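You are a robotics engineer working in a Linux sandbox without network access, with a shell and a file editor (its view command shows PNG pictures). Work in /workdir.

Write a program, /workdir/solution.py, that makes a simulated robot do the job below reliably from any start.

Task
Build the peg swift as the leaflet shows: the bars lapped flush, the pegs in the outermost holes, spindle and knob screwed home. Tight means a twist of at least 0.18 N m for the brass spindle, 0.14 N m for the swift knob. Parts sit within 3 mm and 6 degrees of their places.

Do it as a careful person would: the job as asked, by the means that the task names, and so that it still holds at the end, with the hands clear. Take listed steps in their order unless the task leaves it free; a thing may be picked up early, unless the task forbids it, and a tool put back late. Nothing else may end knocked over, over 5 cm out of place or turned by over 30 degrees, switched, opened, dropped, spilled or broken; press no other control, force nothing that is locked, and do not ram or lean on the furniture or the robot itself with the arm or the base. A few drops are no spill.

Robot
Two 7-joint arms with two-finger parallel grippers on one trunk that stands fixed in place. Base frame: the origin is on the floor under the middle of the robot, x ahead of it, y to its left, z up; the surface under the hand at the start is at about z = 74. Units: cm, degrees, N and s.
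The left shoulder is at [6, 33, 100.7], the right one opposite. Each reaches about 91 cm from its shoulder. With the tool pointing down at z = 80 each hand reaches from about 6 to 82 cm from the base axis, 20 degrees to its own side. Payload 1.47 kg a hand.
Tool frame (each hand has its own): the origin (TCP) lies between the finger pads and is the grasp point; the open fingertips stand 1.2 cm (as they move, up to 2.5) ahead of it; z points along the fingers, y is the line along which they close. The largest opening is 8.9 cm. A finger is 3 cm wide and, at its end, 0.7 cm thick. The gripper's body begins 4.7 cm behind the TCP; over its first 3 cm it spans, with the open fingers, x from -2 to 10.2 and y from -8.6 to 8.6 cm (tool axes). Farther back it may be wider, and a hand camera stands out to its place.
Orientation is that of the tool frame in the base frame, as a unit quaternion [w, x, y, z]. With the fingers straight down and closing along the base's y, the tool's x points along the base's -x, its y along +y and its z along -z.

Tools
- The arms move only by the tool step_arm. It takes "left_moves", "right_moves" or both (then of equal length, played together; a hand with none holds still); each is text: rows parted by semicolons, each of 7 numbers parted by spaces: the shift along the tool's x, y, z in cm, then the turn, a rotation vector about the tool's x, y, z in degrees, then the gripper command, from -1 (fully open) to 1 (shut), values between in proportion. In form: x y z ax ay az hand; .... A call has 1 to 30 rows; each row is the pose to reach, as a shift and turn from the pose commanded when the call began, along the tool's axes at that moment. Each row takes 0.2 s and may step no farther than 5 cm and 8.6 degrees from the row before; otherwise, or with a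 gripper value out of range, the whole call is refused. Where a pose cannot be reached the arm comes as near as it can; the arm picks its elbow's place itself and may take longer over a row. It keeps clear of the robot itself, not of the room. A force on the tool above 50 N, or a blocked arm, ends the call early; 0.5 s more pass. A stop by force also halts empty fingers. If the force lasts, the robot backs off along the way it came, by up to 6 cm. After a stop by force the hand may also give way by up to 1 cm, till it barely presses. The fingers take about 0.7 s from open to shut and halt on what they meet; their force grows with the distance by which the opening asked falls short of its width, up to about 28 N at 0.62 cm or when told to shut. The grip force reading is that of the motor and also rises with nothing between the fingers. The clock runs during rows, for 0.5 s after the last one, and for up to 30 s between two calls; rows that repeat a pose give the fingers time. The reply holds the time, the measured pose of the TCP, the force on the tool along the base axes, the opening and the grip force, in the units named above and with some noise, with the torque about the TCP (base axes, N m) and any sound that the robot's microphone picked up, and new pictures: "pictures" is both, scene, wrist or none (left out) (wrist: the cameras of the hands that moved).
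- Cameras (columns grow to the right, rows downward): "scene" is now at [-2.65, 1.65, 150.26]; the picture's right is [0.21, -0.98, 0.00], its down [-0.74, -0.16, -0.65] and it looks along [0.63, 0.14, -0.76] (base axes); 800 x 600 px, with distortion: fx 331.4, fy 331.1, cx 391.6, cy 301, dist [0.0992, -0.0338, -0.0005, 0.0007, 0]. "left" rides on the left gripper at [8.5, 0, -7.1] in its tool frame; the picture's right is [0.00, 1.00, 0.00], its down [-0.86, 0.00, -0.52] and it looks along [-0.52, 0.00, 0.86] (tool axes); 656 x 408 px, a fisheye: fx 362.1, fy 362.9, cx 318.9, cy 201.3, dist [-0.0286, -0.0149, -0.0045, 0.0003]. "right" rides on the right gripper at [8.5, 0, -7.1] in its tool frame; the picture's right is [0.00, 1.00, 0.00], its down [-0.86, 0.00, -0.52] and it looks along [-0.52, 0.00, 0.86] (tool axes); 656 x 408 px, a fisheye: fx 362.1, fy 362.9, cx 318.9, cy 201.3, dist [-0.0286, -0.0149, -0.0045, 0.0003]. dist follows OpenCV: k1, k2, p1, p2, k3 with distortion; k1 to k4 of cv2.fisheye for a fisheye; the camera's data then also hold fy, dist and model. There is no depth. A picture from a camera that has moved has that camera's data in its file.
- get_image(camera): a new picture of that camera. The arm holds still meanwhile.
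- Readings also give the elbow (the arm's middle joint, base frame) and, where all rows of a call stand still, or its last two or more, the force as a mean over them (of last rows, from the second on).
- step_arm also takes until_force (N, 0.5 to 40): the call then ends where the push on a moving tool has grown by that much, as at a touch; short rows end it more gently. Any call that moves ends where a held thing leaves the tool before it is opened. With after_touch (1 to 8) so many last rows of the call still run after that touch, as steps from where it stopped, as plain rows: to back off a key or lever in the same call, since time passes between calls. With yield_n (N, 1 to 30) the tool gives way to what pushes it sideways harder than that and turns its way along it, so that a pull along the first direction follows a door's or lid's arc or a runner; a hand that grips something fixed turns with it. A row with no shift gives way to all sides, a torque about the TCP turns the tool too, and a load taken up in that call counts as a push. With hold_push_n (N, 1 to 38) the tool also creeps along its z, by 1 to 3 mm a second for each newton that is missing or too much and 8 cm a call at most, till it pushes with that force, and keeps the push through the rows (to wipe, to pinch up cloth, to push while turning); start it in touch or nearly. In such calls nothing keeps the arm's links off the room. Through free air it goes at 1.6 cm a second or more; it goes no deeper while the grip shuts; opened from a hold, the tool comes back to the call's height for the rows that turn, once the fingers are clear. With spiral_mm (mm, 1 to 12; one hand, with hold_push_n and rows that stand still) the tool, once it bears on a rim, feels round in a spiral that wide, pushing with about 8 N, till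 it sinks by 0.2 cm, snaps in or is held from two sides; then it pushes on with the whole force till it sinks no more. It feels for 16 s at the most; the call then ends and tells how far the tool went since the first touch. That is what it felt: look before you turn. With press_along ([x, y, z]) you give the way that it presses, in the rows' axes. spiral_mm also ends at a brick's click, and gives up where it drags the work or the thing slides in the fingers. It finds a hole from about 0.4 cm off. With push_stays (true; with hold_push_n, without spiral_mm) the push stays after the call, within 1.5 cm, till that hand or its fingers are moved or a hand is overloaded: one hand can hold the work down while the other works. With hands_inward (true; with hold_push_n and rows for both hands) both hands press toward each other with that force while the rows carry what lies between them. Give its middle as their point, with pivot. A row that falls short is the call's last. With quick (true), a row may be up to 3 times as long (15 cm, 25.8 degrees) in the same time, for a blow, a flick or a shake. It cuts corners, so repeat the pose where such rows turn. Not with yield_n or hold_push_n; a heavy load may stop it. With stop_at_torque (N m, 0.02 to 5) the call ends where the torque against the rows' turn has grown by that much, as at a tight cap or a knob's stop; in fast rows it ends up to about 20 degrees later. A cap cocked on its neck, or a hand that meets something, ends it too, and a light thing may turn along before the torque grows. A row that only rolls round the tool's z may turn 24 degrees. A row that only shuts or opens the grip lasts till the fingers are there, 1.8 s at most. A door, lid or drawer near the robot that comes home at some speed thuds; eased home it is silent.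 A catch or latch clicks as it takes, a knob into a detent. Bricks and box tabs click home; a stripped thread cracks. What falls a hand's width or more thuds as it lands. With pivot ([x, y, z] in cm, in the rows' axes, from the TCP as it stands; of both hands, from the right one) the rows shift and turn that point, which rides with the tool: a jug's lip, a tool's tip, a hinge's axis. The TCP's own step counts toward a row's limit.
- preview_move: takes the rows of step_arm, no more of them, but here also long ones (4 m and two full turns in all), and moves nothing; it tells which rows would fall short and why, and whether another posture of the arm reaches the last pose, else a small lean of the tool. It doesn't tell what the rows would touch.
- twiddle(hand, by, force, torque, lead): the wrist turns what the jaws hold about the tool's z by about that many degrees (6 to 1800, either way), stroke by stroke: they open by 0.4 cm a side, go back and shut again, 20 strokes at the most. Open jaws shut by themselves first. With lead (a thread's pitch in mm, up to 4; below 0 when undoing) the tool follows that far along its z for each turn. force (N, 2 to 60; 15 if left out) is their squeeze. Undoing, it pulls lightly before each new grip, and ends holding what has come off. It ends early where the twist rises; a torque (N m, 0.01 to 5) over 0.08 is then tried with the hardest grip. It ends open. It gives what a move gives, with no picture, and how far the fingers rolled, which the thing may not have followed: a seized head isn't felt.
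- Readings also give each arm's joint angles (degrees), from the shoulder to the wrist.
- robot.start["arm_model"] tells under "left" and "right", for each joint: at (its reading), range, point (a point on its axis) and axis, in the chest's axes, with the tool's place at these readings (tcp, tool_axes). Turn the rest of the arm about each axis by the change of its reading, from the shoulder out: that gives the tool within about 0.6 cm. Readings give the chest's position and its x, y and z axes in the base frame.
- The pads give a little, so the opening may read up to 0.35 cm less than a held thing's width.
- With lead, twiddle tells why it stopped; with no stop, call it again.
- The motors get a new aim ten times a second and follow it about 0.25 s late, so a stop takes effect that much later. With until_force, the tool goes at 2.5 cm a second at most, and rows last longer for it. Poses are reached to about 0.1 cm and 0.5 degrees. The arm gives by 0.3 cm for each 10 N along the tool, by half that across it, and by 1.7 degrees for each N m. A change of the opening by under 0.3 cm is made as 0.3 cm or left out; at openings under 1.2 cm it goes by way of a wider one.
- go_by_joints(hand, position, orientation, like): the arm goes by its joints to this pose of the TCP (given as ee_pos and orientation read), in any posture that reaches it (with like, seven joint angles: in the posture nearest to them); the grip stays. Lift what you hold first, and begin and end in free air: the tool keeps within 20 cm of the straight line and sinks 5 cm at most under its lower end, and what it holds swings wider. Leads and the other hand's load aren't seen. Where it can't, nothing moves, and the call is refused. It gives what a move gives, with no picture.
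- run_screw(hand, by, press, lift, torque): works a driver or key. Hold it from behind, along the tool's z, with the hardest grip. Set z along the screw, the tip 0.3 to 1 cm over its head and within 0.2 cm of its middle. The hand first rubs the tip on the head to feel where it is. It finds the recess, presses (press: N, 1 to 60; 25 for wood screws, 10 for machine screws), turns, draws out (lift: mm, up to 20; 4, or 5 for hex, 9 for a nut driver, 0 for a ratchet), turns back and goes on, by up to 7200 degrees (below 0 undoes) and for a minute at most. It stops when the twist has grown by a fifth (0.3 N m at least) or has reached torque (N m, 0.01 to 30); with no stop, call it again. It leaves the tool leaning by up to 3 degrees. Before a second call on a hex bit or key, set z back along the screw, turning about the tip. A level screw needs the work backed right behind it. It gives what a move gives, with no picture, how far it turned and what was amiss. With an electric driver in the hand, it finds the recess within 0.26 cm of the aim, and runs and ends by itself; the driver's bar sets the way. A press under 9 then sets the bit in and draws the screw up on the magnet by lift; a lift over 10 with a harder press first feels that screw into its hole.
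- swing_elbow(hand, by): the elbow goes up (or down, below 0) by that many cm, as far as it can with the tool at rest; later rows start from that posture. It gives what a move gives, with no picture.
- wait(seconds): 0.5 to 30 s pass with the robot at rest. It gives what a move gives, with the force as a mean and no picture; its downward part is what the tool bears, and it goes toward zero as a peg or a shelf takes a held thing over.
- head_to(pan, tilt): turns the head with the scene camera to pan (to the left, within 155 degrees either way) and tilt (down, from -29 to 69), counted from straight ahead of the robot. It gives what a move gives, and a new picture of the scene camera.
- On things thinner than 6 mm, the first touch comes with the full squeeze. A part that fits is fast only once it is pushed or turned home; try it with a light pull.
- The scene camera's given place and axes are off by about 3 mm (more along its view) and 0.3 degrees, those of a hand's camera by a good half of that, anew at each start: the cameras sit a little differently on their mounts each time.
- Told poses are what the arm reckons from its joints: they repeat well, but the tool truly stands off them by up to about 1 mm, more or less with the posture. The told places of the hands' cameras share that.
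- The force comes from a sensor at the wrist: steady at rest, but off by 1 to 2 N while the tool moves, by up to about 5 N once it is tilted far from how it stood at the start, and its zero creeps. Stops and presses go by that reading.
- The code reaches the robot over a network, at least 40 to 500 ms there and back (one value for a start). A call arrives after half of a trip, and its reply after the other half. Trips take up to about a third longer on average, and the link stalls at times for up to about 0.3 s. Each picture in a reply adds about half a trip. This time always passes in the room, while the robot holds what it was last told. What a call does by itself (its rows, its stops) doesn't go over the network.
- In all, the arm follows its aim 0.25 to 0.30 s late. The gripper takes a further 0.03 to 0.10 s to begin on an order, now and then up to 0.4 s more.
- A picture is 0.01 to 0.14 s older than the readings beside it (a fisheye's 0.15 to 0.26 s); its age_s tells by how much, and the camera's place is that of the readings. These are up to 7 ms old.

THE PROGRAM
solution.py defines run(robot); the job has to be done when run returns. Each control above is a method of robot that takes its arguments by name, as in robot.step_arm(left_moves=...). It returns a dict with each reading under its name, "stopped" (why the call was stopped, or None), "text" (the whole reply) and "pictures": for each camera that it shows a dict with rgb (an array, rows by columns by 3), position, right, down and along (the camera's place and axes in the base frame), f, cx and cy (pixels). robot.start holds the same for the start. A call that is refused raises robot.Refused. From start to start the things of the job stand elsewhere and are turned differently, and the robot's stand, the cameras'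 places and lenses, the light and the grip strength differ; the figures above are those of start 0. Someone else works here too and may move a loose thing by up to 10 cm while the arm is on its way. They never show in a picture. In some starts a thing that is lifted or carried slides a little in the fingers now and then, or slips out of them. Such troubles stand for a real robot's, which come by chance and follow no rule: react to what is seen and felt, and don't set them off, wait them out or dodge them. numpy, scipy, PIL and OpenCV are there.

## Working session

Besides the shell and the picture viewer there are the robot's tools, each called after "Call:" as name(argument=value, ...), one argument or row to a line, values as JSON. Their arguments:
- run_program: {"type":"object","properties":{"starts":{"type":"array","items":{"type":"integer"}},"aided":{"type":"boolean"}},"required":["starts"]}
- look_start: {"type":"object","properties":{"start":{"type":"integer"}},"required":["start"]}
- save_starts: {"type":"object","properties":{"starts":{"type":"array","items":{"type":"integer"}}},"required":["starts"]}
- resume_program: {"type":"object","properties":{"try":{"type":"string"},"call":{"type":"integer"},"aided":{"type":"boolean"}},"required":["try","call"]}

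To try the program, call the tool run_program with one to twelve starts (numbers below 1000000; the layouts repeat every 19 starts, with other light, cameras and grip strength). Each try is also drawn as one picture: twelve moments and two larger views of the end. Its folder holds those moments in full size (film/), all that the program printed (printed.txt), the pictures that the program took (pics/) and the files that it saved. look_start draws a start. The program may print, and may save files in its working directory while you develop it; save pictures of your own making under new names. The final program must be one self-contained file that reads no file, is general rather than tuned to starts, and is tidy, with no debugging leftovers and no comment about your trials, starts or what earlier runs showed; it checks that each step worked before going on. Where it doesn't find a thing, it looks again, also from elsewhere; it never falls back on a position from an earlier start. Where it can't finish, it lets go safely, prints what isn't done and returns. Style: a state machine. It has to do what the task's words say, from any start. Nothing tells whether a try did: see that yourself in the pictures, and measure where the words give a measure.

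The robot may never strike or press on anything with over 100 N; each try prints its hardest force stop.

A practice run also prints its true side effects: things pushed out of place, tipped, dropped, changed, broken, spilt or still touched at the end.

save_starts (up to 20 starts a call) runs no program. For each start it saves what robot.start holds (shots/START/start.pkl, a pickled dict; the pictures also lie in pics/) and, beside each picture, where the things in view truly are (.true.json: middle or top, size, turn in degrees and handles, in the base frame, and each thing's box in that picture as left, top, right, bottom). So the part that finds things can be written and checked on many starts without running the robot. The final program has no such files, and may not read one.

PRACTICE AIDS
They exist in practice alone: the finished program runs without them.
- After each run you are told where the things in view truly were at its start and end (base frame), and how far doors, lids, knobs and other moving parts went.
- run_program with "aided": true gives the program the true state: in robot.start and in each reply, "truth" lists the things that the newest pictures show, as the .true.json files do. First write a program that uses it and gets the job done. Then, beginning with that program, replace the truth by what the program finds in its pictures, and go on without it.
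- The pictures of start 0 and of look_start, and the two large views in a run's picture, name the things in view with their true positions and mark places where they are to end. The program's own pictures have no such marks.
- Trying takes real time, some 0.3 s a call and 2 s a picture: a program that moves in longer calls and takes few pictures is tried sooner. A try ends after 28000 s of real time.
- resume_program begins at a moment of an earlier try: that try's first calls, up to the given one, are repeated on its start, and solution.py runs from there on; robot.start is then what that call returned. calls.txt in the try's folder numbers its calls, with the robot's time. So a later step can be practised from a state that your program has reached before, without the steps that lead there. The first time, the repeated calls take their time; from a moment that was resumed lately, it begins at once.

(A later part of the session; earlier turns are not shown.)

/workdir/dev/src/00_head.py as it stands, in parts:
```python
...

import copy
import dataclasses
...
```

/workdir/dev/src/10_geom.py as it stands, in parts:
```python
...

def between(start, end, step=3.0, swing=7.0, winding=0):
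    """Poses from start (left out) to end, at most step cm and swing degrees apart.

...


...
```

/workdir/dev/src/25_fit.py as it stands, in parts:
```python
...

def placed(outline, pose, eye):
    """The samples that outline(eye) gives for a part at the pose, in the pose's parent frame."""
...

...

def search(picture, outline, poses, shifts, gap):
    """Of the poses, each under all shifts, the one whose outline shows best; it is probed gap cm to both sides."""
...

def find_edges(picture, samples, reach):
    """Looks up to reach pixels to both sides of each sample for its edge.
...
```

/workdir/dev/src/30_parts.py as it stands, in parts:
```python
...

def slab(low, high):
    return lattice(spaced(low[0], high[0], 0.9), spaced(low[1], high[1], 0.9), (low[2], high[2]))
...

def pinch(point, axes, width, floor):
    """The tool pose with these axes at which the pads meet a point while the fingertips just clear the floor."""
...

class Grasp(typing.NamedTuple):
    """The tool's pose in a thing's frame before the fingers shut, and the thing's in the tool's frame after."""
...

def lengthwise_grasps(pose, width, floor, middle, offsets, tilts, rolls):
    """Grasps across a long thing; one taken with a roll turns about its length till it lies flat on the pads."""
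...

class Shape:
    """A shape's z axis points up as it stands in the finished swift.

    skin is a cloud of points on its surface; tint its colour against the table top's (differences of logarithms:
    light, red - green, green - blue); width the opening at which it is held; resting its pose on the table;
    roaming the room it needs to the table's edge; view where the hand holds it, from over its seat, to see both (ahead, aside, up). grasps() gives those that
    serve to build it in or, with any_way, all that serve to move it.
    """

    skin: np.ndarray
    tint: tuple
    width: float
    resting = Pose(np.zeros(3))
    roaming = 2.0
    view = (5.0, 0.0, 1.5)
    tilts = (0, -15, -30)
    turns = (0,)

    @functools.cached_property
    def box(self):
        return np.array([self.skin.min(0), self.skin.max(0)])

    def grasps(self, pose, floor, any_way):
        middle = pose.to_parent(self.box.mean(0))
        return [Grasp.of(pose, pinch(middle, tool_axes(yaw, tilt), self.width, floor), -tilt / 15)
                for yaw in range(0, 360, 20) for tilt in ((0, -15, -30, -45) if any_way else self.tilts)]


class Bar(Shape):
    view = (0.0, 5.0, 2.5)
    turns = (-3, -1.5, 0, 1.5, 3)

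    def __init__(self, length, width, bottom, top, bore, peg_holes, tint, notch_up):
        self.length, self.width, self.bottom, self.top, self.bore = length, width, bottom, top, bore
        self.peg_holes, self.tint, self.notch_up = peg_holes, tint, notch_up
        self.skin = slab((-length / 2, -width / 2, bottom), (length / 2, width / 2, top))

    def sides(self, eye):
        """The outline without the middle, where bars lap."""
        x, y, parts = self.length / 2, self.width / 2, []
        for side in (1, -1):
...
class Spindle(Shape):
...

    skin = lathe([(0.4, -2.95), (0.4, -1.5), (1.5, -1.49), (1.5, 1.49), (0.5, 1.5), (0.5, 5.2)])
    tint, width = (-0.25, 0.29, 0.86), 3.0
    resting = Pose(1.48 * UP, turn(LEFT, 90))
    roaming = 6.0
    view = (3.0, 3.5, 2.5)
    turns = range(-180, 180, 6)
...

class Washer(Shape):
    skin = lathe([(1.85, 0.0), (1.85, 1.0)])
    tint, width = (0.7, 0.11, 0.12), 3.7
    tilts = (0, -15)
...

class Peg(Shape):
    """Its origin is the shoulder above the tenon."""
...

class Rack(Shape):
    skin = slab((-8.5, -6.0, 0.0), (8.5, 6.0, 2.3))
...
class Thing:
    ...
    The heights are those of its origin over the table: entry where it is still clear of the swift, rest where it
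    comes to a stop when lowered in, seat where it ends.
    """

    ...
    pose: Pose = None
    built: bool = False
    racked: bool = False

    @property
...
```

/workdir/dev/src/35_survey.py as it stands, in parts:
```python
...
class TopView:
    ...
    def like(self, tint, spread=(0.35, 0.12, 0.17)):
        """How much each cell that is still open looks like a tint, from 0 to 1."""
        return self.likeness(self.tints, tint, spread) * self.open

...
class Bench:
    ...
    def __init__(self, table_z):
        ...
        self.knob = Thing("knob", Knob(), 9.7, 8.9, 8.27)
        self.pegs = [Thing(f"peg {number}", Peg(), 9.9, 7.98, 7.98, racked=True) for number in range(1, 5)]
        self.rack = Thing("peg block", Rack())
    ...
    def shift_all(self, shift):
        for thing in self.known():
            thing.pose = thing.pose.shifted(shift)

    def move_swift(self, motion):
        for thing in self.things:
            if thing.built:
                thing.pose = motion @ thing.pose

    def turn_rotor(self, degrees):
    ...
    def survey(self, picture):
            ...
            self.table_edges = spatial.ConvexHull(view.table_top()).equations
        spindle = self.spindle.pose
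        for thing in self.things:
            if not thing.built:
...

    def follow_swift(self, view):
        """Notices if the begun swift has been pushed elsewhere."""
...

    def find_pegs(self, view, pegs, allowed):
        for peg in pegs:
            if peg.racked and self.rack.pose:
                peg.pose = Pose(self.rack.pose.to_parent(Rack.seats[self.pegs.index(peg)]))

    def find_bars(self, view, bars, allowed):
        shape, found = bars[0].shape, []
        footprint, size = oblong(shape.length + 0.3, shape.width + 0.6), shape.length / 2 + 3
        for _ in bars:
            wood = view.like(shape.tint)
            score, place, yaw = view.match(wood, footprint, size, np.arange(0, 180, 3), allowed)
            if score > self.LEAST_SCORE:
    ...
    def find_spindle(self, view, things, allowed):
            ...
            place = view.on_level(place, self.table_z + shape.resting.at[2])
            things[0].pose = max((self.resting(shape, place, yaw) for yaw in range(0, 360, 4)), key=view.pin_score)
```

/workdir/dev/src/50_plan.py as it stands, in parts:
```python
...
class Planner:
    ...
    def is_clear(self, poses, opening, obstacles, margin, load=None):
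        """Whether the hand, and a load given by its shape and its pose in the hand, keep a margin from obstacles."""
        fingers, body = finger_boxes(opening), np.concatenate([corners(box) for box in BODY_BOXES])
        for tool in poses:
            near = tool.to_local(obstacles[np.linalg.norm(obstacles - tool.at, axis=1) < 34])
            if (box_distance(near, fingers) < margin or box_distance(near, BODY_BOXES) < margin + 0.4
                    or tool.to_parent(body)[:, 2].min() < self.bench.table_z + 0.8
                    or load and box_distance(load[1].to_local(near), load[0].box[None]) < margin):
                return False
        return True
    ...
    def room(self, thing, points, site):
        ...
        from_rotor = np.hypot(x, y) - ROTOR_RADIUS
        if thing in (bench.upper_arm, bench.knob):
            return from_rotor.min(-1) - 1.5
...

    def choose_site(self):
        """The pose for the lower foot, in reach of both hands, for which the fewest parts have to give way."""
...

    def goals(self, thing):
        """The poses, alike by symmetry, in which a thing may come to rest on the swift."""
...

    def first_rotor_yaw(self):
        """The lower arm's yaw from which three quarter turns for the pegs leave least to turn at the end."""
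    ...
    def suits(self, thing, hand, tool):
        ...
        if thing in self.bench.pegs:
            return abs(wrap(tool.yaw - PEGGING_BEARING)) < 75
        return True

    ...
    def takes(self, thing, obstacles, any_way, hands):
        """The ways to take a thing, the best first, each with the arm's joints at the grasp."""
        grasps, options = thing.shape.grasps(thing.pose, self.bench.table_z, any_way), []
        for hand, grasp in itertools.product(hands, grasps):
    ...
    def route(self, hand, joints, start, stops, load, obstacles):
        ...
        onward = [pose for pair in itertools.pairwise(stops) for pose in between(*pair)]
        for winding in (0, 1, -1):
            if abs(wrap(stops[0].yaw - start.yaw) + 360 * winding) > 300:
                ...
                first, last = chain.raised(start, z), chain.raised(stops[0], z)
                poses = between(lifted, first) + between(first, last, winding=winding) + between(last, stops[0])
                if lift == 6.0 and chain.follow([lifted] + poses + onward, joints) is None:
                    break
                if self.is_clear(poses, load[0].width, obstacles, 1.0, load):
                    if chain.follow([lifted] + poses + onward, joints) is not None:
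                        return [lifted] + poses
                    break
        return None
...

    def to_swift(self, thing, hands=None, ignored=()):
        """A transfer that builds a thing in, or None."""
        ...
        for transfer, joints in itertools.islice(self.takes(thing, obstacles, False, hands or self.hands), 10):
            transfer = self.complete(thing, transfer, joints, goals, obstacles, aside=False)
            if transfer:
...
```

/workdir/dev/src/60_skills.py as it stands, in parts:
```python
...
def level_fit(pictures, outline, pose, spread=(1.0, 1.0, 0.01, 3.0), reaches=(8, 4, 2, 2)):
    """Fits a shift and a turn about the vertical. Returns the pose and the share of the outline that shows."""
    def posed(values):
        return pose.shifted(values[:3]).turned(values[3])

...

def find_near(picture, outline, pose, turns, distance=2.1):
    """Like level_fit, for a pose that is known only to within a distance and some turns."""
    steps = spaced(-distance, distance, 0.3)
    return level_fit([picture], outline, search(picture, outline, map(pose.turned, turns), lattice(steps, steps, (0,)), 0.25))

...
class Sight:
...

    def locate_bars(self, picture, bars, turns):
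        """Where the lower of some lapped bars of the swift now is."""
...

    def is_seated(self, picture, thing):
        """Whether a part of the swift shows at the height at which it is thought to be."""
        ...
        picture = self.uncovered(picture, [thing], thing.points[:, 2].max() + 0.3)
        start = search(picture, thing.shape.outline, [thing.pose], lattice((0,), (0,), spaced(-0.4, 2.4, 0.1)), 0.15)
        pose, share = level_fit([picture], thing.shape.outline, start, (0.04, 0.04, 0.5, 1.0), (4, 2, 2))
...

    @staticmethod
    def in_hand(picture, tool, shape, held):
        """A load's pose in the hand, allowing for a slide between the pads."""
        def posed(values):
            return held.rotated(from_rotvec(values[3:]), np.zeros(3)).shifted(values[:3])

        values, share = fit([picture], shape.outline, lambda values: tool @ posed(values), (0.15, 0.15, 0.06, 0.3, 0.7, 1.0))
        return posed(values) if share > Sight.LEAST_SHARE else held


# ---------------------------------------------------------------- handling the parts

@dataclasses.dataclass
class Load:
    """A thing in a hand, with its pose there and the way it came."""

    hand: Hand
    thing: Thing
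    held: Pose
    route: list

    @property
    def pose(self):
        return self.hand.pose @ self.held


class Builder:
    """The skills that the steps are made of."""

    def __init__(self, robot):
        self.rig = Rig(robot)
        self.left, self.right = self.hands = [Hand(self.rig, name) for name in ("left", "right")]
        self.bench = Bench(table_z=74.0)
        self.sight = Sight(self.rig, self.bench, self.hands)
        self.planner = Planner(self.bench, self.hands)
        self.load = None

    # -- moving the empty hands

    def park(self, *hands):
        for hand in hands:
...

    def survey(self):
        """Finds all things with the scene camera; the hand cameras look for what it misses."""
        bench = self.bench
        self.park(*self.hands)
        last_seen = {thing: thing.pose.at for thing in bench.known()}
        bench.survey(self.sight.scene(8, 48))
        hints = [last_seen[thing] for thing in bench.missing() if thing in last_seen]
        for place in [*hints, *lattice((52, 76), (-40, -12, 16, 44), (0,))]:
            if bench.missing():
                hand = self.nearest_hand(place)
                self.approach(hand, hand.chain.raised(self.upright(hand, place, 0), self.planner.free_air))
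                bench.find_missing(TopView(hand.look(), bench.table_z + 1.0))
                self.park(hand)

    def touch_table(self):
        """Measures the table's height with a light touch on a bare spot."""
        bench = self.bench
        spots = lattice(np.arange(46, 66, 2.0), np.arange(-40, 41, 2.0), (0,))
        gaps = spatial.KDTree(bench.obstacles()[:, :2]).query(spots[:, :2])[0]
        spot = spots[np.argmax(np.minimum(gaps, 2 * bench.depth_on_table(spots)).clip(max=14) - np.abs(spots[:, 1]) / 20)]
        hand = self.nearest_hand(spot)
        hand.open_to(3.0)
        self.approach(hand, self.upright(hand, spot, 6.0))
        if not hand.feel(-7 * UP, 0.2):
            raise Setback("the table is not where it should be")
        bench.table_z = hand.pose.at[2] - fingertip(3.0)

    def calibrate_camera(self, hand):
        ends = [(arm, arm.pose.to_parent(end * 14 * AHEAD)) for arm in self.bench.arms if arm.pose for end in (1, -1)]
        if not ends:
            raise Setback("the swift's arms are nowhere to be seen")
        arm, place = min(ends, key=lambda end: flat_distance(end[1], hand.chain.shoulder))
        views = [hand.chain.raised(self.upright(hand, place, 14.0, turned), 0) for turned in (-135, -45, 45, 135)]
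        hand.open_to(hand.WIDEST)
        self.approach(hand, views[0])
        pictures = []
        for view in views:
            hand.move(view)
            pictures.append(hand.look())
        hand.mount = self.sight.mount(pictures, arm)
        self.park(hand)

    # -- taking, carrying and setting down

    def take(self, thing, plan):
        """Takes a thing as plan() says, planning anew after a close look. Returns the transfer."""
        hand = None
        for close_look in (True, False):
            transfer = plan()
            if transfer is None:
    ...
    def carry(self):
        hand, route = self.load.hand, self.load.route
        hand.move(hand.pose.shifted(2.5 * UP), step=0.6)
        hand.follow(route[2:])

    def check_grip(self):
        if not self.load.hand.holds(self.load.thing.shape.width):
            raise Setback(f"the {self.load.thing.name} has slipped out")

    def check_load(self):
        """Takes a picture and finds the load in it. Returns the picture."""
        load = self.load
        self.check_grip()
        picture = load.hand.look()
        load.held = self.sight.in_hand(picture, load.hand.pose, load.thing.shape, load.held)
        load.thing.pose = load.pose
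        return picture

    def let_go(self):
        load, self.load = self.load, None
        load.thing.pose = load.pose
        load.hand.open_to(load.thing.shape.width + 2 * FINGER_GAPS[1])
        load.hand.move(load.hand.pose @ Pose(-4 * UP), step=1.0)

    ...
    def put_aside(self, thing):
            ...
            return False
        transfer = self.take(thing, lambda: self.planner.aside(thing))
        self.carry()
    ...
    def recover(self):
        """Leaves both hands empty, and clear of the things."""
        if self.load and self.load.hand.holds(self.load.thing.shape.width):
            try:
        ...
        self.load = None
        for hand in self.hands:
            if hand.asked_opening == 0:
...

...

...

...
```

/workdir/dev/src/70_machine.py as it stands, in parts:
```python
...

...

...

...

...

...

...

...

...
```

View /tmp/a.png

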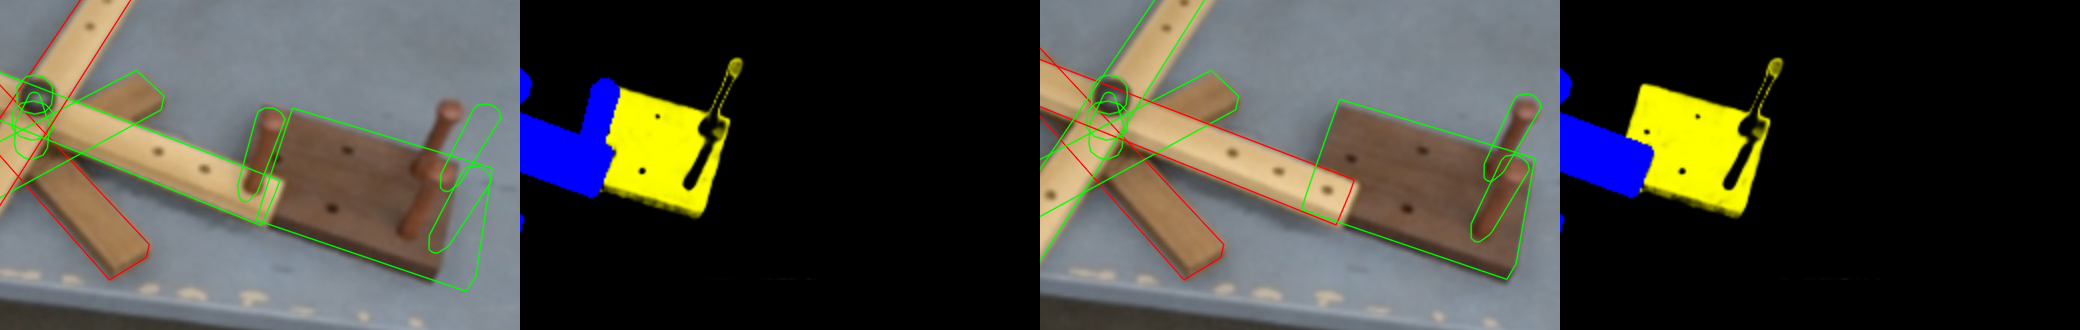

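```bash
cd /workdir && cp -r dev/src dev/src_029 && cat dev/ed.py && cat > /tmp/e.py <<'E'
exec(open('/workdir/dev/ed.py').read())
# ---- fitting
between_('25','def search(','def find_edges(','''def search(pictures, outline, poses, shifts, gap, most=130):
    """Of the poses, each under all shifts, the one whose outline shows best; it is probed gap cm to both sides."""
    def scores_in(picture, pose):
        samples = placed(outline, pose, picture.camera.at)
        samples = samples[::1 + len(samples) // most]
        across = unit(np.cross(samples[:, 1], samples[:, 0] - picture.camera.at))
        across *= gap * np.sign((across * samples[:, 2]).sum(1, keepdims=True))
        inside, outside = (picture.project(samples[:, 0] + side * across + shifts[:, None]) for side in (-1, 1))
        strength = edge_strength(picture.sample(inside) - picture.sample(outside), samples[:, 3])
        return (np.tanh(strength / 25) * picture.shows((inside + outside) / 2)).mean(1)

    best, found = -math.inf, None
    for pose in poses:
        scores = sum(scores_in(picture, pose) for picture in pictures)
        if scores.max() > best:
            best, found = scores.max(), pose.shifted(shifts[scores.argmax()])
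    return found


''')
sub('25','''def placed(outline''','''def unhidden(eye, samples, profile):
    """The samples whose lines of sight just miss a solid turned round z."""
    rays = samples[:, 0] + np.linspace(-10, 10, 101)[:, None, None] * unit(samples[:, 0] - eye)
    radii, heights = np.transpose(profile)
    depth = np.interp(rays[..., 2], heights, radii, 0, 0) - np.hypot(rays[..., 0], rays[..., 1])
    return samples[depth.max(0) < 0.03]


def placed(outline''')
# ---- shapes
between_('30','def pinch(','class Grasp(','''def pinch(point, axes, width):
    """The tool pose with these axes at which the pads meet a point while the fingertips just clear the floor."""
    pad = lattice(np.linspace(-1.5, 1.5, 7), (0,), fingertip(width) - np.linspace(0, 3, 13)) @ axes.T
    z = 0.3 - pad[:, 2].min() + abs(axes[2, 1]) * (width / 2 + 1.2)
    touching = np.exp(-((pad[:, 2] + z - point[2]) / 0.6) ** 2)
    return Pose(at_height(point - touching @ pad / touching.sum(), z), axes)


''')
E
grep -n "def sub\|def between_" -A8 dev/ed.py | head -30; cat dev/t_plan.py | head -60
```

```text
import glob
def sub(f,a,b,count=1):
    p=glob.glob('/workdir/dev/src/%s*'%f)[0] if f[0].isdigit() else f
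    s=open(p).read(); assert s.count(a)==count,(p,a,s.count(a)); open(p,'w').write(s.replace(a,b))
def between_(f,a,z,b):
    """replace from marker a up to (not including) marker z"""
    p=glob.glob('/workdir/dev/src/%s*'%f)[0]; s=open(p).read(); assert s.count(a)==1,(a,s.count(a)); i=s.index(a); j=s.index(z,i+1) if z else len(s)
    open(p,'w').write(s[:i]+b+s[j:])
2:def sub(f,a,b,count=1):
3-    p=glob.glob('/workdir/dev/src/%s*'%f)[0] if f[0].isdigit() else f
4-    s=open(p).read(); assert s.count(a)==count,(p,a,s.count(a)); open(p,'w').write(s.replace(a,b))
5:def between_(f,a,z,b):
6-    """replace from marker a up to (not including) marker z"""
7-    p=glob.glob('/workdir/dev/src/%s*'%f)[0]; s=open(p).read(); assert s.count(a)==1,(a,s.count(a)); i=s.index(a); j=s.index(z,i+1) if z else len(s)
8-    open(p,'w').write(s[:i]+b+s[j:])
exec(open('/workdir/dev/env.py').read())
B=pickle.load(open('/workdir/dev/benches.pkl','rb'))
def mk(i):
    b=Bench(74.0); b.table_edges=B[i][1]
    for t,p in zip(b.things,B[i][0]): t.pose=Pose(*p)
    rig=Rig(types.SimpleNamespace(start=startof(i))); return b,Planner(b,[Hand(rig,'left'),Hand(rig,'right')])
def tilt(p): return math.degrees(math.acos(min(1,-p.axes[2,2])))
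def desc(th,t):
    g=th.pose@t.grasp.tool; e=t.goal@t.grasp.held.inverse()
    return '%s:%s y%.0f t%.0f o%.1f>(%.0f,%.0f) y%.0f n%d'%(th.name,t.hand.name[0],wrap(g.yaw),tilt(g),t.opening-th.shape.width,*t.goal.at[:2],wrap(e.yaw),len(t.route))
def plot(im,b,col):
    f=lambda p:np.stack([(90-p[...,1])*3.6,(112-p[...,0])*3.6],-1)
    for t in b.known(): cv2.polylines(im,[cv2.convexHull(f(t.points).astype(np.int32))],True,col,1)
    for e in b.table_edges[:0]: pass
    return f
def sim(i,perturb=None,verbose=True):
    b,P=mk(i); t0=time.time(); log=[]; im=np.full((290,600,3),255,np.uint8); ok=True; slow=0
    if perturb: perturb(b)
    f=plot(im,b,(170,170,170))
    im[::2,::2][np.abs(b.depth_on_table(np.stack(np.meshgrid(112-np.arange(0,290,2)/3.6,90-np.arange(0,600,2)/3.6,indexing='ij'),-1)))<.3]=0
    def shift(th):
        t=P.aside(th)
        if t is None: return False
        log.append('  SHIFT '+desc(th,t)); th.pose=t.goal; return True
    for th in b.parts+b.pegs:
        for k in range(12):
            t1=time.time()
            if not b.lower_foot.built: b.planned_site=P.choose_site()
            way=P.in_the_way(b.site,0.0 if b.lower_foot.built else 1.0)
            if any(shift(w) for w in way+P.out_of_reach()): slow=max(slow,time.time()-t1); continue
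            if way:
                log.append('STUCK '+str([w.name for w in way])); ok=False; break
            if th is b.lower_foot: plot(im,b,(0,0,255))
            if th in b.pegs:
                d=min((h-PEGGING_BEARING+30)%360-30 for h in b.free_holes()); b.turn_rotor(-d)
                for th2 in sorted([p for p in b.pegs if not p.built],key=lambda p:flat_distance(p.pose.at,P.hands[1].chain.shoulder)):
                    t=P.to_swift(th2,P.hands[1:])
                    if t: th.pose,th2.pose=th2.pose,th.pose; break
            else: t=P.to_swift(th)
            slow=max(slow,time.time()-t1)
            if t:
                log.append('  '+desc(th,t)); th.pose=t.goal.shifted((th.seat-th.rest)*UP); th.built=True; break
            if th in b.pegs or not shift(th): log.append('NOPLAN '+th.name); ok=False; break
        else: ok=False; log.append('LOOP')
        if not ok: break
    plot(im,b,(255,0,0)); cv2.circle(im,tuple(f(b.site.at).astype(int).tolist()),int(21.2*3.6),(0,160,0))
    print(i,'ok' if ok else 'FAIL '+log[-1],'site',b.site.at[:2],round(b.site.yaw),'shifts',[l.split(':')[0][8:] for l in log if 'SHIFT' in l],'%.0fs max %.0f'%(time.time()-t0,slow),flush=True)
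    if verbose: print('\n'.join(log))
    return im
if __name__=='__main__':
    ids=[int(a) for a in sys.argv[1:]] or range(19)
    mont([sim(i,verbose=len(ids)<4) for i in ids],3,'/tmp/a.png',list(ids))
```

```bash
cd /workdir && cat >> /tmp/e.py <<'E'
between_('30','def lengthwise_grasps(','class Bar(','''class Shape:
    """A shape's z axis points up as it stands in the finished swift.

    skin is a cloud of points on its surface; tint its colour against the table top's (differences of logarithms:
    light, red - green, green - blue); width the opening at which it is held; resting its pose on the table;
    roaming the room it needs to the table's edge; view where the hand holds it, from over its seat, to see both
    (ahead, aside, up); turns how far the survey may mistake its yaw.
    """

    skin: np.ndarray
    tint: tuple
    width: float
    resting = ORIGIN
    roaming = 2.0
    view = (5.0, 0.0, 1.5)
    tilts = (0, -15, -30)
    turns = (0,)

    @functools.cached_property
    def box(self):
        return np.array([self.skin.min(0), self.skin.max(0)])

    def lies(self, _yaw):
        """The poses in which it may lie on a floor after a fall, given its likely yaw."""
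        return [ORIGIN]

    def grasps(self, _pose, any_way):
        """The grasps that serve to build it in or, with any_way, all that serve to move it."""
        return [Grasp.of(ORIGIN, pinch(self.box.mean(0), tool_axes(yaw, tilt), self.width), -tilt / 15)
                for yaw in range(0, 360, 20) for tilt in (STEEP_AND_SLANTING if any_way else self.tilts)]

    def grasps_across(self, middle, offsets, tilts, rolls):
        """Grasps across a long thing; one taken with a roll turns about its length till it lies flat on the pads."""
        grasps, middle = [], self.resting.to_parent(middle)
        for yaw, offset, tilt, roll in itertools.product((0, 180), offsets, tilts, rolls):
            rolled = turn(heading(yaw), roll)
            tool = pinch(middle + offset * heading(yaw), rolled @ tool_axes(yaw, tilt), self.width)
            grasps.append(Grasp.of(self.resting, tool, abs(tilt) / 15 + abs(roll) / 5 + abs(offset) / 8,
                                   self.resting.rotated(rolled, middle)))
        return grasps


''')
sub('30','''def slab(''','''STEEP_AND_SLANTING = (0, -15, -30, -45)


def slab(''')
between_('30','''    def grasps(self, pose, floor, any_way):
        offsets, rolls''','''    skin = lathe([(0.4, -2.95)''','''    def lies(self, yaw):
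        return [Pose(np.zeros(3), turn(UP, yaw + turned) @ turn(LEFT, pitch))
                for turned in range(-12, 13, 3) for pitch in (-15, -7, 0, 7, 15)]

    def grasps(self, _pose, any_way):
        offsets, rolls = ((4.4, -4.4, 8, -8), (0, 8, -8, 15, -15)) if any_way else ((4.4, 6.0), (0,))
        return self.grasps_across(self.box.mean(0), offsets, self.tilts, rolls)


class Rod(Shape):
    """A round shape that lies on its side; it is held at the height grip on its axis."""

    grip: float
    slants: tuple
    roaming = 6.0

    def lies(self, _yaw):
        return [ORIGIN] + [self.resting.turned(yaw, np.zeros(3)) for yaw in range(0, 360, 9)]

    def grasps(self, _pose, any_way):
        """To be stood up it is taken with the fingers slanting toward its lower end."""
        if any_way:
            return self.grasps_across(self.grip * UP, (0,), STEEP_AND_SLANTING, (0, 15, -15, 25, -25))
        point = self.resting.to_parent(self.grip * UP)
        return [Grasp.of(self.resting, pinch(point, tool_axes(180 * (tilt > 0), tilt), self.width).shifted(-0.1 * UP), 5 * rank)
                for rank, tilt in enumerate(self.slants)]


class Spindle(Rod):
    """Its origin is the middle of the brass barrel; the stud points down, the pin up."""

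''')
sub('30','''    resting = Pose(1.48 * UP, turn(LEFT, 90))
    roaming = 6.0
''','''    resting = Pose(1.48 * UP, turn(LEFT, 90))
    grip, slants = 0.4, (26, 31)
''')
between_('30','''
    def grasps(self, pose, floor, any_way):
        """To be stood up it is taken with the fingers slanting toward the stud."""''','''

class Washer''','')
between_('30','class Peg(Shape)','class Rack(','''class Peg(Rod):
    """Its origin is the shoulder above the tenon."""

    pieces = [[(0.42, -1.45), (0.42, -0.01)], [(0.83, 0.0), (0.68, 1.5)], [(0.68, 1.51), (0.68, 6.9)],
              [(0.68, 6.91), (1.03, 8.42), (0.6, 8.92)]]
    skin = lathe([(0.42, -1.45), (0.42, -0.01), (0.83, 0.0), (0.68, 7.2), (1.03, 8.42), (0.6, 8.92)])
    tint, width = (-0.35, 0.48, 0.28), 2.06
    resting = Pose(np.array([-3.7, 0.0, 0.83]), turn(LEFT, 88.6))
    grip, slants = 8.42, (26, -60, -45)
    view = (0.0, 4.0, 2.0)

    def outline(self, eye):
        parts = [unhidden(eye, np.concatenate([silhouette(eye, piece, REDDER) for piece in self.pieces]), sum(self.pieces, []))]
        return np.concatenate(parts + [round_edge(8.92 * UP, 0.6, ANY_CHANGE, 30)] * bool(eye[2] > 12))

    def old_outline(self, eye):
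        return np.concatenate([flanks(eye, (0.68, 1.8), (0.68, 6.0), REDDER),
                               arc_toward(eye, round_edge(-1.45 * UP, 0.42, REDDER, 24), low=0.6),
                               arc_toward(eye, round_edge(0 * UP, 0.83, REDDER, 32), 0.1, 0.9),
                               arc_toward(eye, round_edge(self.grip * UP, 1.03, REDDER, 40), -0.6, 0.3),
                               round_edge(8.92 * UP, 0.6, ANY_CHANGE, 30)])

    def grasps(self, pose, any_way):
        if pose.axes[2, 2] < 0.8:
            return super().grasps(pose, any_way)
        return [Grasp.of(ORIGIN, Pose(self.grip * UP, tool_axes(yaw, tilt)), -tilt / 15)
                for yaw in range(0, 360, 20) for tilt in self.tilts]


''')
sub('30','''    comes to a stop when lowered in, seat where it ends.
''','''    comes to a stop when lowered in, seat where it ends. A thing is astray if it may lie in any way, as after a fall.
''')
sub('30','''    built: bool = False
    racked: bool = False
''','''    last_pose: Pose = None
    built: bool = False
    astray: bool = False
''')
sub('10','''def between(start''','''ORIGIN = Pose(np.zeros(3))


def between(start''')
# ---- survey
sub('35','''        """How much each cell that is still open looks like a tint, from 0 to 1."""
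        return self.likeness(self.tints, tint, spread) * self.open''','''        """How much each cell looks like a tint, from 0 to 1; a closed cell might."""
        return np.where(self.open > 0, self.likeness(self.tints, tint, spread), np.float32(0.2))''')
sub('35',', 7.98, 7.98, racked=True)',', 7.98, 7.98)')
between_('35','''        spindle = self.spindle.pose
''','''    def follow_swift''','''        for thing in self.known():
            if not thing.built:
                thing.last_pose, thing.pose = thing.pose, None
        if self.lower_foot.built:
            self.follow_swift(view)
        self.find_missing(view)

''')
between_('35','''    def find_pegs(''','''    def find_bars''','''    def find_pegs(self, view, pegs, allowed):
        for peg in sorted(pegs, key=lambda peg: peg.astray):
            if peg.astray:
                score, place, yaw = view.match(view.like(Peg.tint, (0.45, 0.14, 0.14)), oblong(10.4, 2), 8, range(0, 180, 6), allowed)
                peg.pose = self.resting(peg.shape, place, yaw) if score > self.LEAST_SCORE else None
            elif self.rack.pose:
                peg.pose = Pose(self.rack.pose.to_parent(Rack.seats[self.pegs.index(peg)]))
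            if peg.pose:
                view.cover(peg.points)

''')
sub('35','''            things[0].pose = max((self.resting(shape, place, yaw) for yaw in range(0, 360, 4)), key=view.pin_score)''',
'''            last = things[0].last_pose
            if last and not things[0].astray and flat_distance(last.at, place) < 1.2:
                things[0].pose = last
            else:
                things[0].pose = max((self.resting(shape, place, yaw) for yaw in range(0, 360, 4)), key=view.pin_score)''')
# ---- planner
sub('50','''                    or tool.to_parent(body)[:, 2].min() < self.bench.table_z + 0.8
''','''                    or tool.to_parent(body)[:, 2].min() < self.bench.table_z + 0.8
                    or tool.to_parent(tips)[:, 2].min() < self.bench.table_z + 0.05
''')
sub('50','''        fingers, body = finger_boxes(opening), np.concatenate([corners(box) for box in BODY_BOXES])
''','''        fingers = finger_boxes(opening)
        tips, body = (np.concatenate([corners(box) for box in boxes]) for boxes in (fingers[:2], BODY_BOXES))
''')
sub('50','''        if thing in (bench.upper_arm, bench.knob):''','''        if thing in (bench.upper_arm, bench.knob) or (thing.astray and thing in bench.pegs):''')
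between_('50','''    def choose_site(''','''    def goals(''','''    def stretch(self, place):
        return max(flat_distance(place, hand.chain.shoulder) for hand in self.hands)

    def leeway(self, site):
        """How much room is to spare between the swift and the table's edge or the things that have to stay."""
        bench = self.bench
        ends = np.concatenate([site.turned(quarter).to_parent(corners(LOWER_FOOT.box)) for quarter in (0, 90)])
        return min(bench.depth_on_table(ends).min() - 1.5,
                   *(self.room(thing, thing.points, site) - 1 for thing in bench.known(*bench.parts)), math.inf)

    def choose_site(self):
        """The pose for the lower foot, in reach of both hands, for which the fewest parts have to give way."""
        options = []
        for place in lattice(np.arange(46, 72, 1.5), np.arange(-16, 26, 1.5), (self.bench.table_z,)):
            stretch = self.stretch(place)
            for yaw in range(0, 90, 15) if stretch < 68 else ():
                site = Pose.level(place, yaw)
                spare = self.leeway(site)
                if spare > 0:
                    cost = len(self.in_the_way(site, 1.0)) + 0.06 * max(stretch - 61, 0) + 0.1 * max(3 - spare, 0)
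                    options.append((cost, site))
        if not options:
            raise Setback("there is no room for the swift")
        return min(options, key=lambda option: option[0])[1]

    def site_serves(self):
        return self.stretch(self.bench.site.at) < 69 and self.leeway(self.bench.site) > -1

''')
sub('50','''    def first_rotor_yaw(''','''    def nearest_goal(self, thing, yaw):
        return min(self.goals(thing), key=lambda goal: abs(wrap(goal.yaw - yaw)))

    def is_in_place(self, thing):
        """Whether a part that is not counted as built in sits on the swift all the same."""
        pose = thing.pose
        return (self.bench.lower_foot.built and flat_distance(pose.at, self.bench.site.at) < 0.6 and pose.axes[2, 2] > 0.99
                and thing.seat - 0.4 < pose.at[2] - self.bench.table_z < thing.rest + 0.35)

    def first_rotor_yaw(''')
sub('50','''            return abs(wrap(tool.yaw - PEGGING_BEARING)) < 75
''','''            inward = -tool.axes[:, 2] @ heading(PEGGING_BEARING)
            return inward > 0.3 or (inward > -0.05 and abs(wrap(tool.yaw - PEGGING_BEARING)) < 75)
''')
sub('50','thing.shape.grasps(thing.pose, self.bench.table_z, any_way)','thing.shape.grasps(thing.pose, any_way)')
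sub('50','''        for winding in (0, 1, -1):''','''        overhead = obstacles[flat_distance(obstacles, self.bench.site.at) > 0.8]
        for winding in (0, 1, -1):''')
sub('50','''                poses = between(lifted, first) + between(first, last, winding=winding) + between(last, stops[0])
                if lift == 6.0 and chain.follow([lifted] + poses + onward, joints) is None:
                    break
                if self.is_clear(poses, load[0].width, obstacles, 1.0, load):
                    if chain.follow([lifted] + poses + onward, joints) is not None:
                        return [lifted] + poses
''','''                rising = [lifted] + between(lifted, first)
                poses = between(first, last, winding=winding) + between(last, stops[0])
                if lift == 6.0 and chain.follow(rising + poses + onward, joints) is None:
                    break
                if (self.is_clear(rising, load[0].width, overhead, 0.1, load)
                        and self.is_clear([first] + poses, load[0].width, obstacles, 1.0, load)):
                    if chain.follow(rising + poses + onward, joints) is not None:
                        return rising + poses
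''')
between_('50','''    def to_swift(''','''            transfer = self.complete(thing, transfer, joints, goals, obstacles, aside=False)''','''    def to_swift(self, thing, ignored=()):
        """A transfer that builds a thing in, or None. Pegs are for the right hand, on its own side of the swift."""
        obstacles, goals, hands = self.bench.obstacles(thing, *ignored), self.goals(thing), self.hands
        if thing in self.bench.pegs:
            hands = self.hands[1:] if thing.pose.at[1] < self.bench.site.at[1] - 6 else []
        for transfer, joints in itertools.islice(self.takes(thing, obstacles, False, hands), 10):
''')
# ---- sight
sub('60','''def find_near(''','''def free_fit(pictures, outline, frame, pose, spread):
    """Fits shifts along a frame's axes and turns about them. Returns the pose in that frame and the share."""
    def posed(values):
        return Pose(values[:3], from_rotvec(values[3:])) @ pose

    for _ in range(3):
        values, share = fit(pictures, outline, lambda values: frame @ posed(values), spread)
        pose = posed(values)
        if np.abs(values / spread).max() < 3.5:
            break
    return pose, share


def find_near(''')
sub('60','search(picture, outline, map','search([picture], outline, map')
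sub('60','search(picture, thing.shape.outline','search([picture], thing.shape.outline')
between_('60','''    def locate_bars(''','''    def is_seated(''','''    def find_stray(self, pictures, thing, guess):
        """The pose of a thing that lies in any way near a guess, on the table or on other things, or None."""
        shape, steps = thing.shape, spaced(-9, 9, 0.45)
        twins = [other.points for other in self.bench.known(thing) if other.shape.tint == shape.tint]
        pictures = [picture.without(twins) for picture in pictures]
        poses = [lie.shifted(at_height(guess.at, self.bench.table_z + level))
                 for lie in shape.lies(guess.yaw) for level in spaced(0, 9, 1.2)]
        start = search(pictures, shape.outline, poses, lattice(steps, steps, (0,)), 0.3, 60)
        pictures = [self.uncovered(picture, [thing], start.to_parent(shape.skin)[:, 2].max() + 1) for picture in pictures]
        correction, share = free_fit(pictures, shape.outline, start, ORIGIN, (0.5, 0.5, 0.5, 5, 5, 5))
        return start @ correction if share > 0.5 else None

    def locate_bars(self, picture, bars):
        """Where the lower of some lapped bars of the swift now is."""
        old, outline = bars[0].pose, lapped(bars)
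        picture = self.uncovered(picture, bars, old.at[2] + bars[0].shape.top + 0.3)
        pose, share = max(level_fit([picture], outline, old), find_near(picture, outline, old, range(-44, 45, 2)),
                          key=lambda found: found[1])
        if share < self.LEAST_SHARE:
            raise Setback("the swift is not where it was")
        return pose

    def locate_feet(self, picture):
        feet = [foot for foot in self.bench.feet if foot.built]
        self.bench.move_swift(self.locate_bars(picture, feet) @ self.bench.site.inverse())

    def locate_swift(self, picture):
        """Finds the swift by its topmost bars."""
        arms = [arm for arm in self.bench.arms if arm.built]
        if arms:
            pose = self.locate_bars(picture, arms)
            self.bench.move_swift(Pose(at_height(pose.at - arms[0].pose.at, 0)))
            self.bench.turn_rotor(wrap(pose.yaw - arms[0].pose.yaw))
        elif self.bench.lower_foot.built:
            self.locate_feet(picture)

''')
between_('60','''        def posed(values):
            return held.rotated(''','''

# ---------------------------------------------------------------- handling''','''        pitched = [tool @ held.rotated(turn(LEFT, pitch), 1.5 * UP) for pitch in range(-15, 16, 3)]
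        slides = lattice(spaced(-0.8, 0.8, 0.2), (0,), spaced(-2.2, 0.6, 0.2)) @ turn(UP, tool.yaw).T
        slid = tool.inverse() @ search([picture], shape.outline, pitched, slides, 0.15)
        (near, share), (far, far_share) = (free_fit([picture], shape.outline, tool, start, (0.15, 0.15, 0.06, 0.3, 0.7, 1.0))
                                           for start in (held, slid))
        if far_share > max(share + 0.12, Sight.LEAST_SHARE):
            return far
        return near if share > Sight.LEAST_SHARE else held
''')
# ---- builder
between_('60','''    def survey(self):''','''    def touch_table(''','''    def survey(self):
        """Finds all things with the scene camera; the hand cameras look for what it misses."""
        bench = self.bench
        self.park(*self.hands)
        bench.survey(self.sight.scene(8, 48))
        for thing in bench.things:
            if thing.astray and not (thing.pose and self.examine(thing, thing.pose)):
                self.examine(thing, thing.last_pose)
        hints = [thing.last_pose.at for thing in bench.missing() if thing.last_pose]
        for place in [*hints, *lattice((52, 76), (-40, -12, 16, 44), (0,))]:
            missing = bench.missing()
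            if missing:
                picture, = self.look_round(self.nearest_hand(place), place, 25.0, (0,))
                bench.find_missing(TopView(picture, bench.table_z + 1.0))
            for thing in missing:
                if thing.astray and thing.pose:
                    self.examine(thing, thing.pose)

    def look_round(self, hand, place, height, turns):
        """Pictures of a place with the wrist at several turns."""
        views = [hand.chain.raised(self.upright(hand, place, height, turned), 0) for turned in turns]
        hand.open_to(hand.WIDEST)
        self.approach(hand, views[0])
        pictures = []
        for view in views:
            hand.move(view)
            pictures.append(hand.look())
        self.park(hand)
        return pictures

    def examine(self, thing, guess):
        """Finds how a stray thing lies near a guess. Returns whether it is there."""
        pictures = self.look_round(self.nearest_hand(guess.at), guess.at, 21.0, (-65, 65))
        pose = thing.pose = self.sight.find_stray(pictures, thing, guess)
        if pose is None:
            return False
        flat = self.bench.resting(thing.shape, (pose @ thing.shape.resting.inverse()).at, pose.yaw)
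        if abs(pose.at[2] - flat.at[2]) < 0.3 and pose.axes[2] @ flat.axes[2] > 0.997:
            thing.pose, thing.astray = flat, thing in self.bench.pegs
        return True

''')
between_('60','''        views = [hand.chain.raised(self.upright(hand, place, 14.0''','''
    # -- taking, carrying''','''        hand.mount = None
        hand.mount = self.sight.mount(self.look_round(hand, place, 14.0, (-135, -45, 45, 135)), arm)
''')
sub('60','''        hand.mount = None
''','')
sub('60','''        hand.move(hand.pose.shifted(2.5 * UP), step=0.6)
        hand.follow(route[2:])
''','''        try:
            hand.move(hand.pose.shifted(2.5 * UP), step=0.6)
            hand.follow(route[2:])
        finally:
            self.check_grip()
''')
between_('60','''        if self.load and self.load.hand.holds(''','''        for hand in self.hands:
            if hand.asked_opening == 0''','''        load = self.load
        if load:
            load.thing.pose, load.thing.astray = load.pose, True
        if load and load.hand.holds(load.thing.shape.width):
            try:
                self.put_back()
            except Setback:
                if load.hand.holds(load.thing.shape.width):
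                    load.hand.feel(-20 * UP, 0.4)
                load.thing.pose = load.pose
        self.load = None
''')
sub('60','''        goal = min(self.planner.goals(thing), key=lambda goal: abs(wrap(goal.yaw - planned.yaw)))
''','''        goal = self.planner.nearest_goal(thing, planned.yaw)
''')
between_('60','''    def leave_in_place(''','''    def looks_seated(''','''    def count_in(self, thing):
        """From now on the thing belongs to the swift."""
        thing.pose = self.planner.nearest_goal(thing, thing.pose.yaw)
        thing.built, thing.astray = True, False

''')
between_('60','''    @staticmethod
    def nip_up(''','''    def astride(''','''    @staticmethod
    def nip_up(hand, zero, thread):
        """Turns on in small steps, pressing the swift to the table. Returns whether the twist is safely enough."""
        twists, lowest = [], hand.pose.at[2] - 0.4
        while (len(twists) < 20 and hand.room_to_roll(1) > -10 and hand.pose.at[2] > lowest
               and (len(twists) < 6 or max(twists) > 0.1)):
            hand.roll(2.5, 2.5, still=3, hold_push_n=thread.push)
            twists.append(hand.reading("moment")[2] - zero)
            excess = np.array(twists) - thread.twist
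            if (excess > 0.11).sum() >= 2 or (excess > 0.05).sum() >= 8:
                return True
        return False

    def stroke(self, hand, zero, thread):
        """Turns what the hand grips as far as the wrist allows. Returns whether it has become tight."""
        for _ in range(3):
            if hand.room_to_roll(1) > 20:
                stopped = hand.roll(min(hand.room_to_roll(1), 135), 4.5, hold_push_n=5, stop_at_torque=0.1)
                if stopped or hand.reading("moment")[2] - zero > 0.12:
                    return self.nip_up(hand, zero, thread)
        return False

    def screw_home(self, thing, thread):
        """Screws a part down, stroke by stroke, till it takes more than the needed twist."""
        bench = self.bench
        hand, opening = self.nearest_hand(bench.site.at), thing.shape.width + 1.6
        hand.open_to(opening)
        self.approach(hand, self.upright(hand, bench.site.at, thread.grip_height + 4, 145))
        zero = hand.steady("moment")
        for _ in range(12):
            self.sight.locate_swift(hand.look())
            hand.servo(Pose(at_height(bench.site.at, bench.table_z + thread.grip_height), tool_axes(hand.pose.yaw)), tolerance=0.08)
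            hand.open_to(0)
            if not hand.holds(thing.shape.width):
                raise Setback(f"the fingers missed the {thing.name}")
            tight = self.stroke(hand, zero, thread)
            hand.open_to(opening)
            hand.move(hand.pose.shifted(4 * UP), step=2.0)
            if tight:
                break
            hand.roll(-hand.room_to_roll(-1), 20)
        else:
            raise Setback(f"the {thing.name} does not get tight")
        thing.pose = Pose(at_height(thing.pose.at, bench.table_z + thing.seat), thing.pose.axes)
        if not self.looks_seated(hand, thing):
            raise Setback(f"the {thing.name} is tight but not home")

''')
sub('60','''class Builder:''','''class Thread(typing.NamedTuple):
    """How a part is screwed home: the twist that is tight, the TCP's height over the table and the downward push."""

    twist: float
    grip_height: float
    push: float


class Builder:''')
# ---- machine
between_('70','class Machine:','''    def clear_hands(''','''class Machine:
    """Each state has an action, which returns True once the state's work is done and checked."""

    MOST_SETBACKS = 6
    MOST_ROUNDS = 24

    def __init__(self, robot):
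        self.builder = Builder(robot)
        self.bench, self.planner = bench, _ = self.builder.bench, self.builder.planner
        self.rounds, self.setbacks = collections.Counter(), collections.Counter()
        self.parts = {
            State.LOWER_FOOT: bench.lower_foot,
            State.UPPER_FOOT: bench.upper_foot,
            State.SPINDLE: bench.spindle,
            State.WASHER: bench.washer,
            State.LOWER_ARM: bench.lower_arm,
            State.UPPER_ARM: bench.upper_arm,
            State.KNOB: bench.knob,
        }
        self.actions = {
            State.CALIBRATE: self.calibrate,
            **{state: functools.partial(self.build_in, part) for state, part in self.parts.items()},
            State.TIGHTEN_SPINDLE: functools.partial(self.tighten, bench.spindle, Thread(0.18, 5.6, 8)),
            State.TIGHTEN_KNOB: functools.partial(self.tighten, bench.knob, Thread(0.14, 11.3, 5)),
            State.PEGS: self.set_peg,
            State.ALIGN: self.align,
        }

    def run(self, state=State.CALIBRATE):
        while state not in (State.DONE, State.GIVE_UP):
            state = self.advance(state)
        self.clear_hands()

    def advance(self, state):
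        """Surveys the table, runs a state's action once and returns the state that follows."""
        order = list(State)
        number = order.index(state)
        self.rounds[state] += 1
        try:
            self.builder.survey()
            if self.actions[state]():
                print(f"Done: {state.value}.")
                return order[number + 1]
        except Setback as setback:
            print(f"While {state.value}: {setback}.")
            self.setbacks[state] += 1
            self.clear_hands()
        if self.setbacks[state] >= self.MOST_SETBACKS or self.rounds[state] >= self.MOST_ROUNDS:
            print("Not done: " + "; ".join(step.value for step in order[number:order.index(State.DONE)]) + ".")
            return State.GIVE_UP
        return next((earlier for earlier in order[:number] if earlier in self.parts and not self.parts[earlier].built), state)

''')
between_('70','''    def made_way(''','''    def align(''','''    def made_way(self, thing):
        """Puts aside a part that is astray, in the swift's way or out of easy reach. Returns whether there was one."""
        bench, planner = self.bench, self.planner
        begun = bench.lower_foot.built
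        if not begun:
            bench.planned_site = planner.choose_site()
        elif thing is bench.upper_foot and not planner.site_serves():
            bench.lower_foot.built = False
            raise Setback("the lower foot has been moved off its site")
        strays = [part for part in bench.known(thing) if part.astray]
        intruders = [part for part in planner.in_the_way(bench.site, 0.0 if begun else 1.0) if part is not thing]
        if any(map(self.builder.put_aside, strays + intruders + planner.out_of_reach())):
            return True
        if intruders:
            raise Setback(f"the {intruders[0].name} is in the way")
        return False

    def build_in(self, thing):
        builder = self.builder
        if thing.pose is None:
            raise Setback(f"the {thing.name} is nowhere to be seen")
        if self.planner.is_in_place(thing):
            builder.count_in(thing)
            return True
        if self.made_way(thing) or (self.planner.to_swift(thing) is None and builder.put_aside(thing)):
            return False
        transfer = builder.take(thing, self.planner.to_swift)
        builder.carry()
        builder.lower_in(transfer.goal)
        if thing is self.bench.knob:
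            builder.start_thread()
        builder.let_go()
        self.inspect(transfer.hand, thing)
        return True

    def inspect(self, hand, thing):
        self.builder.count_in(thing)
        if not self.builder.looks_seated(hand, thing):
            thing.built, thing.astray = False, True
            raise Setback(f"the {thing.name} does not sit in its place")

    def tighten(self, thing, thread):
        try:
            self.builder.screw_home(thing, thread)
        except Setback:
            thing.built, thing.astray = False, True
            raise
        return True

    def set_peg(self):
        """The left hand turns a free hole to the right hand and holds the arm against its push."""
        builder, bench, planner = self.builder, self.bench, self.planner
        if not bench.free_holes():
            return True
        pegs = sorted((peg for peg in bench.pegs if peg.pose and not peg.built),
                      key=lambda peg: (not peg.astray, flat_distance(peg.pose.at, bench.site.at)))
        if not pegs:
            raise Setback("a peg is nowhere to be seen")
        hindered = pegs[0].astray and planner.to_swift(pegs[0]) is None
        if hindered and builder.put_aside(pegs[0]):
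            return False
        builder.look_at_rotor()
        degrees = min((hole - PEGGING_BEARING + 30) % 360 - 30 for hole in bench.free_holes())
        if hindered or degrees > 110:
            builder.spin(30 if hindered else 90, PEGGING_BEARING + 180)
            builder.release_rotor()
            return False
        builder.spin(degrees, PEGGING_BEARING + 180)
        peg = next(filter(planner.to_swift, pegs), None)
        if peg is None:
            raise Setback("there is no way to take a peg")
        transfer = builder.take(peg, planner.to_swift)
        builder.carry()
        builder.plug_in(transfer.goal)
        builder.let_go()
        builder.release_rotor()
        self.inspect(transfer.hand, peg)
        return not bench.free_holes()

''')
sub('60','''    def take(self, thing, plan):
        """Takes a thing as plan() says''','''    def take(self, thing, plan):
        """Takes a thing as plan(thing) says''')
sub('60','transfer = plan()','transfer = plan(thing)')
sub('60','self.take(thing, lambda: self.planner.aside(thing))','self.take(thing, self.planner.aside)')
sub('00','import copy','import collections\nimport copy')
sub('35','Thing(f"peg {number}", Peg(), 9.9, 7.98, 7.98) for number in range(1, 5)','Thing(f"{nth} peg", Peg(), 9.9, 7.98, 7.98) for nth in ("first", "second", "third", "fourth")')
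sub('60','f"{self.load.thing.name} does not go into its hole"','f"the {self.load.thing.name} does not go into its hole"')
E
python /tmp/e.py && python dev/t_plan.py 2>&1 | cut -c1-150
```

```text
0 ok site [59.5  8. ] 15 shifts ['washer', 'upper arm', 'spindle'] 4s max 2
1 ok site [55.   6.5] -165 shifts ['lower arm', 'upper arm', 'knob', 'lower foot'] 5s max 1
2 ok site [56.5  2. ] -180 shifts ['upper arm', 'knob'] 3s max 1
3 ok site [55.  2.] 45 shifts ['lower arm', 'upper arm', 'spindle'] 4s max 1
4 ok site [58.   3.5] 45 shifts ['upper arm', 'knob', 'upper foot', 'spindle'] 5s max 1
5 ok site [61.  -2.5] 30 shifts ['upper arm'] 2s max 1
6 ok site [61.   0.5] 45 shifts ['spindle', 'lower arm', 'upper arm', 'upper foot', 'knob', 'spindle', 'knob'] 8s max 1
7 ok site [53.5  8. ] -135 shifts ['upper foot', 'lower arm', 'upper arm'] 4s max 1
8 ok site [55.  -2.5] 45 shifts ['upper arm'] 2s max 1
9 ok site [55. 14.] -180 shifts ['upper arm', 'knob', 'spindle'] 4s max 1
10 ok site [56.5 12.5] -180 shifts ['upper arm', 'knob'] 3s max 1
11 ok site [58.  2.] -135 shifts ['lower arm', 'upper arm'] 3s max 1
12 ok site [52. -7.] 45 shifts ['spindle', 'knob', 'spindle'] 4s max 2
13 ok site [58.   0.5] 15 shifts ['upper arm', 'spindle', 'knob'] 4s max 2
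14 ok site [59.5  0.5] 15 shifts ['upper arm', 'knob', 'spindle'] 4s max 2
15 ok site [58.  8.] 0 shifts ['upper arm', 'spindle', 'knob'] 4s max 2
16 ok site [55.   3.5] -165 shifts ['spindle', 'upper arm', 'knob'] 4s max 1
17 ok site [58.   0.5] 0 shifts ['upper arm', 'knob', 'spindle', 'washer'] 5s max 2
18 ok site [61. -1.] 30 shifts ['upper arm', 'knob', 'spindle'] 4s max 1
```

```bash
cd /workdir && cat > /tmp/e.py <<'E'
exec(open('/workdir/dev/ed.py').read())
sub('70','''        try:
            self.builder.screw_home(thing, thread)
        except Setback:
            thing.built, thing.astray = False, True
            raise
''','''        self.builder.screw_home(thing, thread)
''')
sub('60','''            if not hand.holds(thing.shape.width):
                raise Setback(f"the fingers missed the {thing.name}")
            tight''','''            if not hand.holds(thing.shape.width):
                thing.built, thing.astray = False, True
                raise Setback(f"the fingers missed the {thing.name}")
            tight''')
sub('/workdir/dev/t_plan.py','P.to_swift(th2,P.hands[1:])','P.to_swift(th2)')
E
python /tmp/e.py; cat > /tmp/t.py <<'E'
exec(open('/workdir/dev/env.py').read())
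class Old(Peg): outline=Peg.old_outline
ims=[];D=[]
for r in ['029_start2','029_start4','029_start5','029_start6','029_start7']:
    for n in shots(r,'check_load'):
        p,b=shot(r,n); sh=p.thing.shape; old=p.tool.inverse()@fitpose(r,n,'in_hand'); new=Sight.in_hand(p,p.tool,sh,p.held)
        tip=sh.box[0,2]*UP; d=new.to_parent(tip)-old.to_parent(tip)
        if isinstance(sh,Peg):
            D.append(np.r_[d,new.to_parent(tip)-p.held.to_parent(tip),free_fit([p],sh.outline,p.tool,new,(.01,)*6)[1]])
            if len(ims)<2: ims.append(draw(p,[(sh.outline,p.tool@new)],2,(160,330)))
        elif np.abs(d).max()>.04: print(r,n,p.thing.name,d,rotvec(new.axes@old.axes.T)); ims.append(draw(p,[(sh.outline,p.tool@new)],2,(200,330)))
D=np.array(D); print(len(D),'new-old, new-prior, share',D.mean(0),D.std(0))
mont(ims[:6],6,'/tmp/a.png')
E
python /tmp/t.py
```

```text
029_start4 85 knob [-0.18 -0.01  0.32] [ 0.02  1.97 -0.01]
029_start4 215 spindle [0.88 0.03 1.2 ] [ 0.08 14.82 -0.63]
029_start4 234 spindle [-0.05 -0.01  0.02] [ 0.01 -0.25  0.12]
22 new-old, new-prior, share [ 0.01 -0.   -0.02 -0.06 -0.01  0.01  0.82] [0.   0.   0.   0.05 0.06 0.03 0.02]
```

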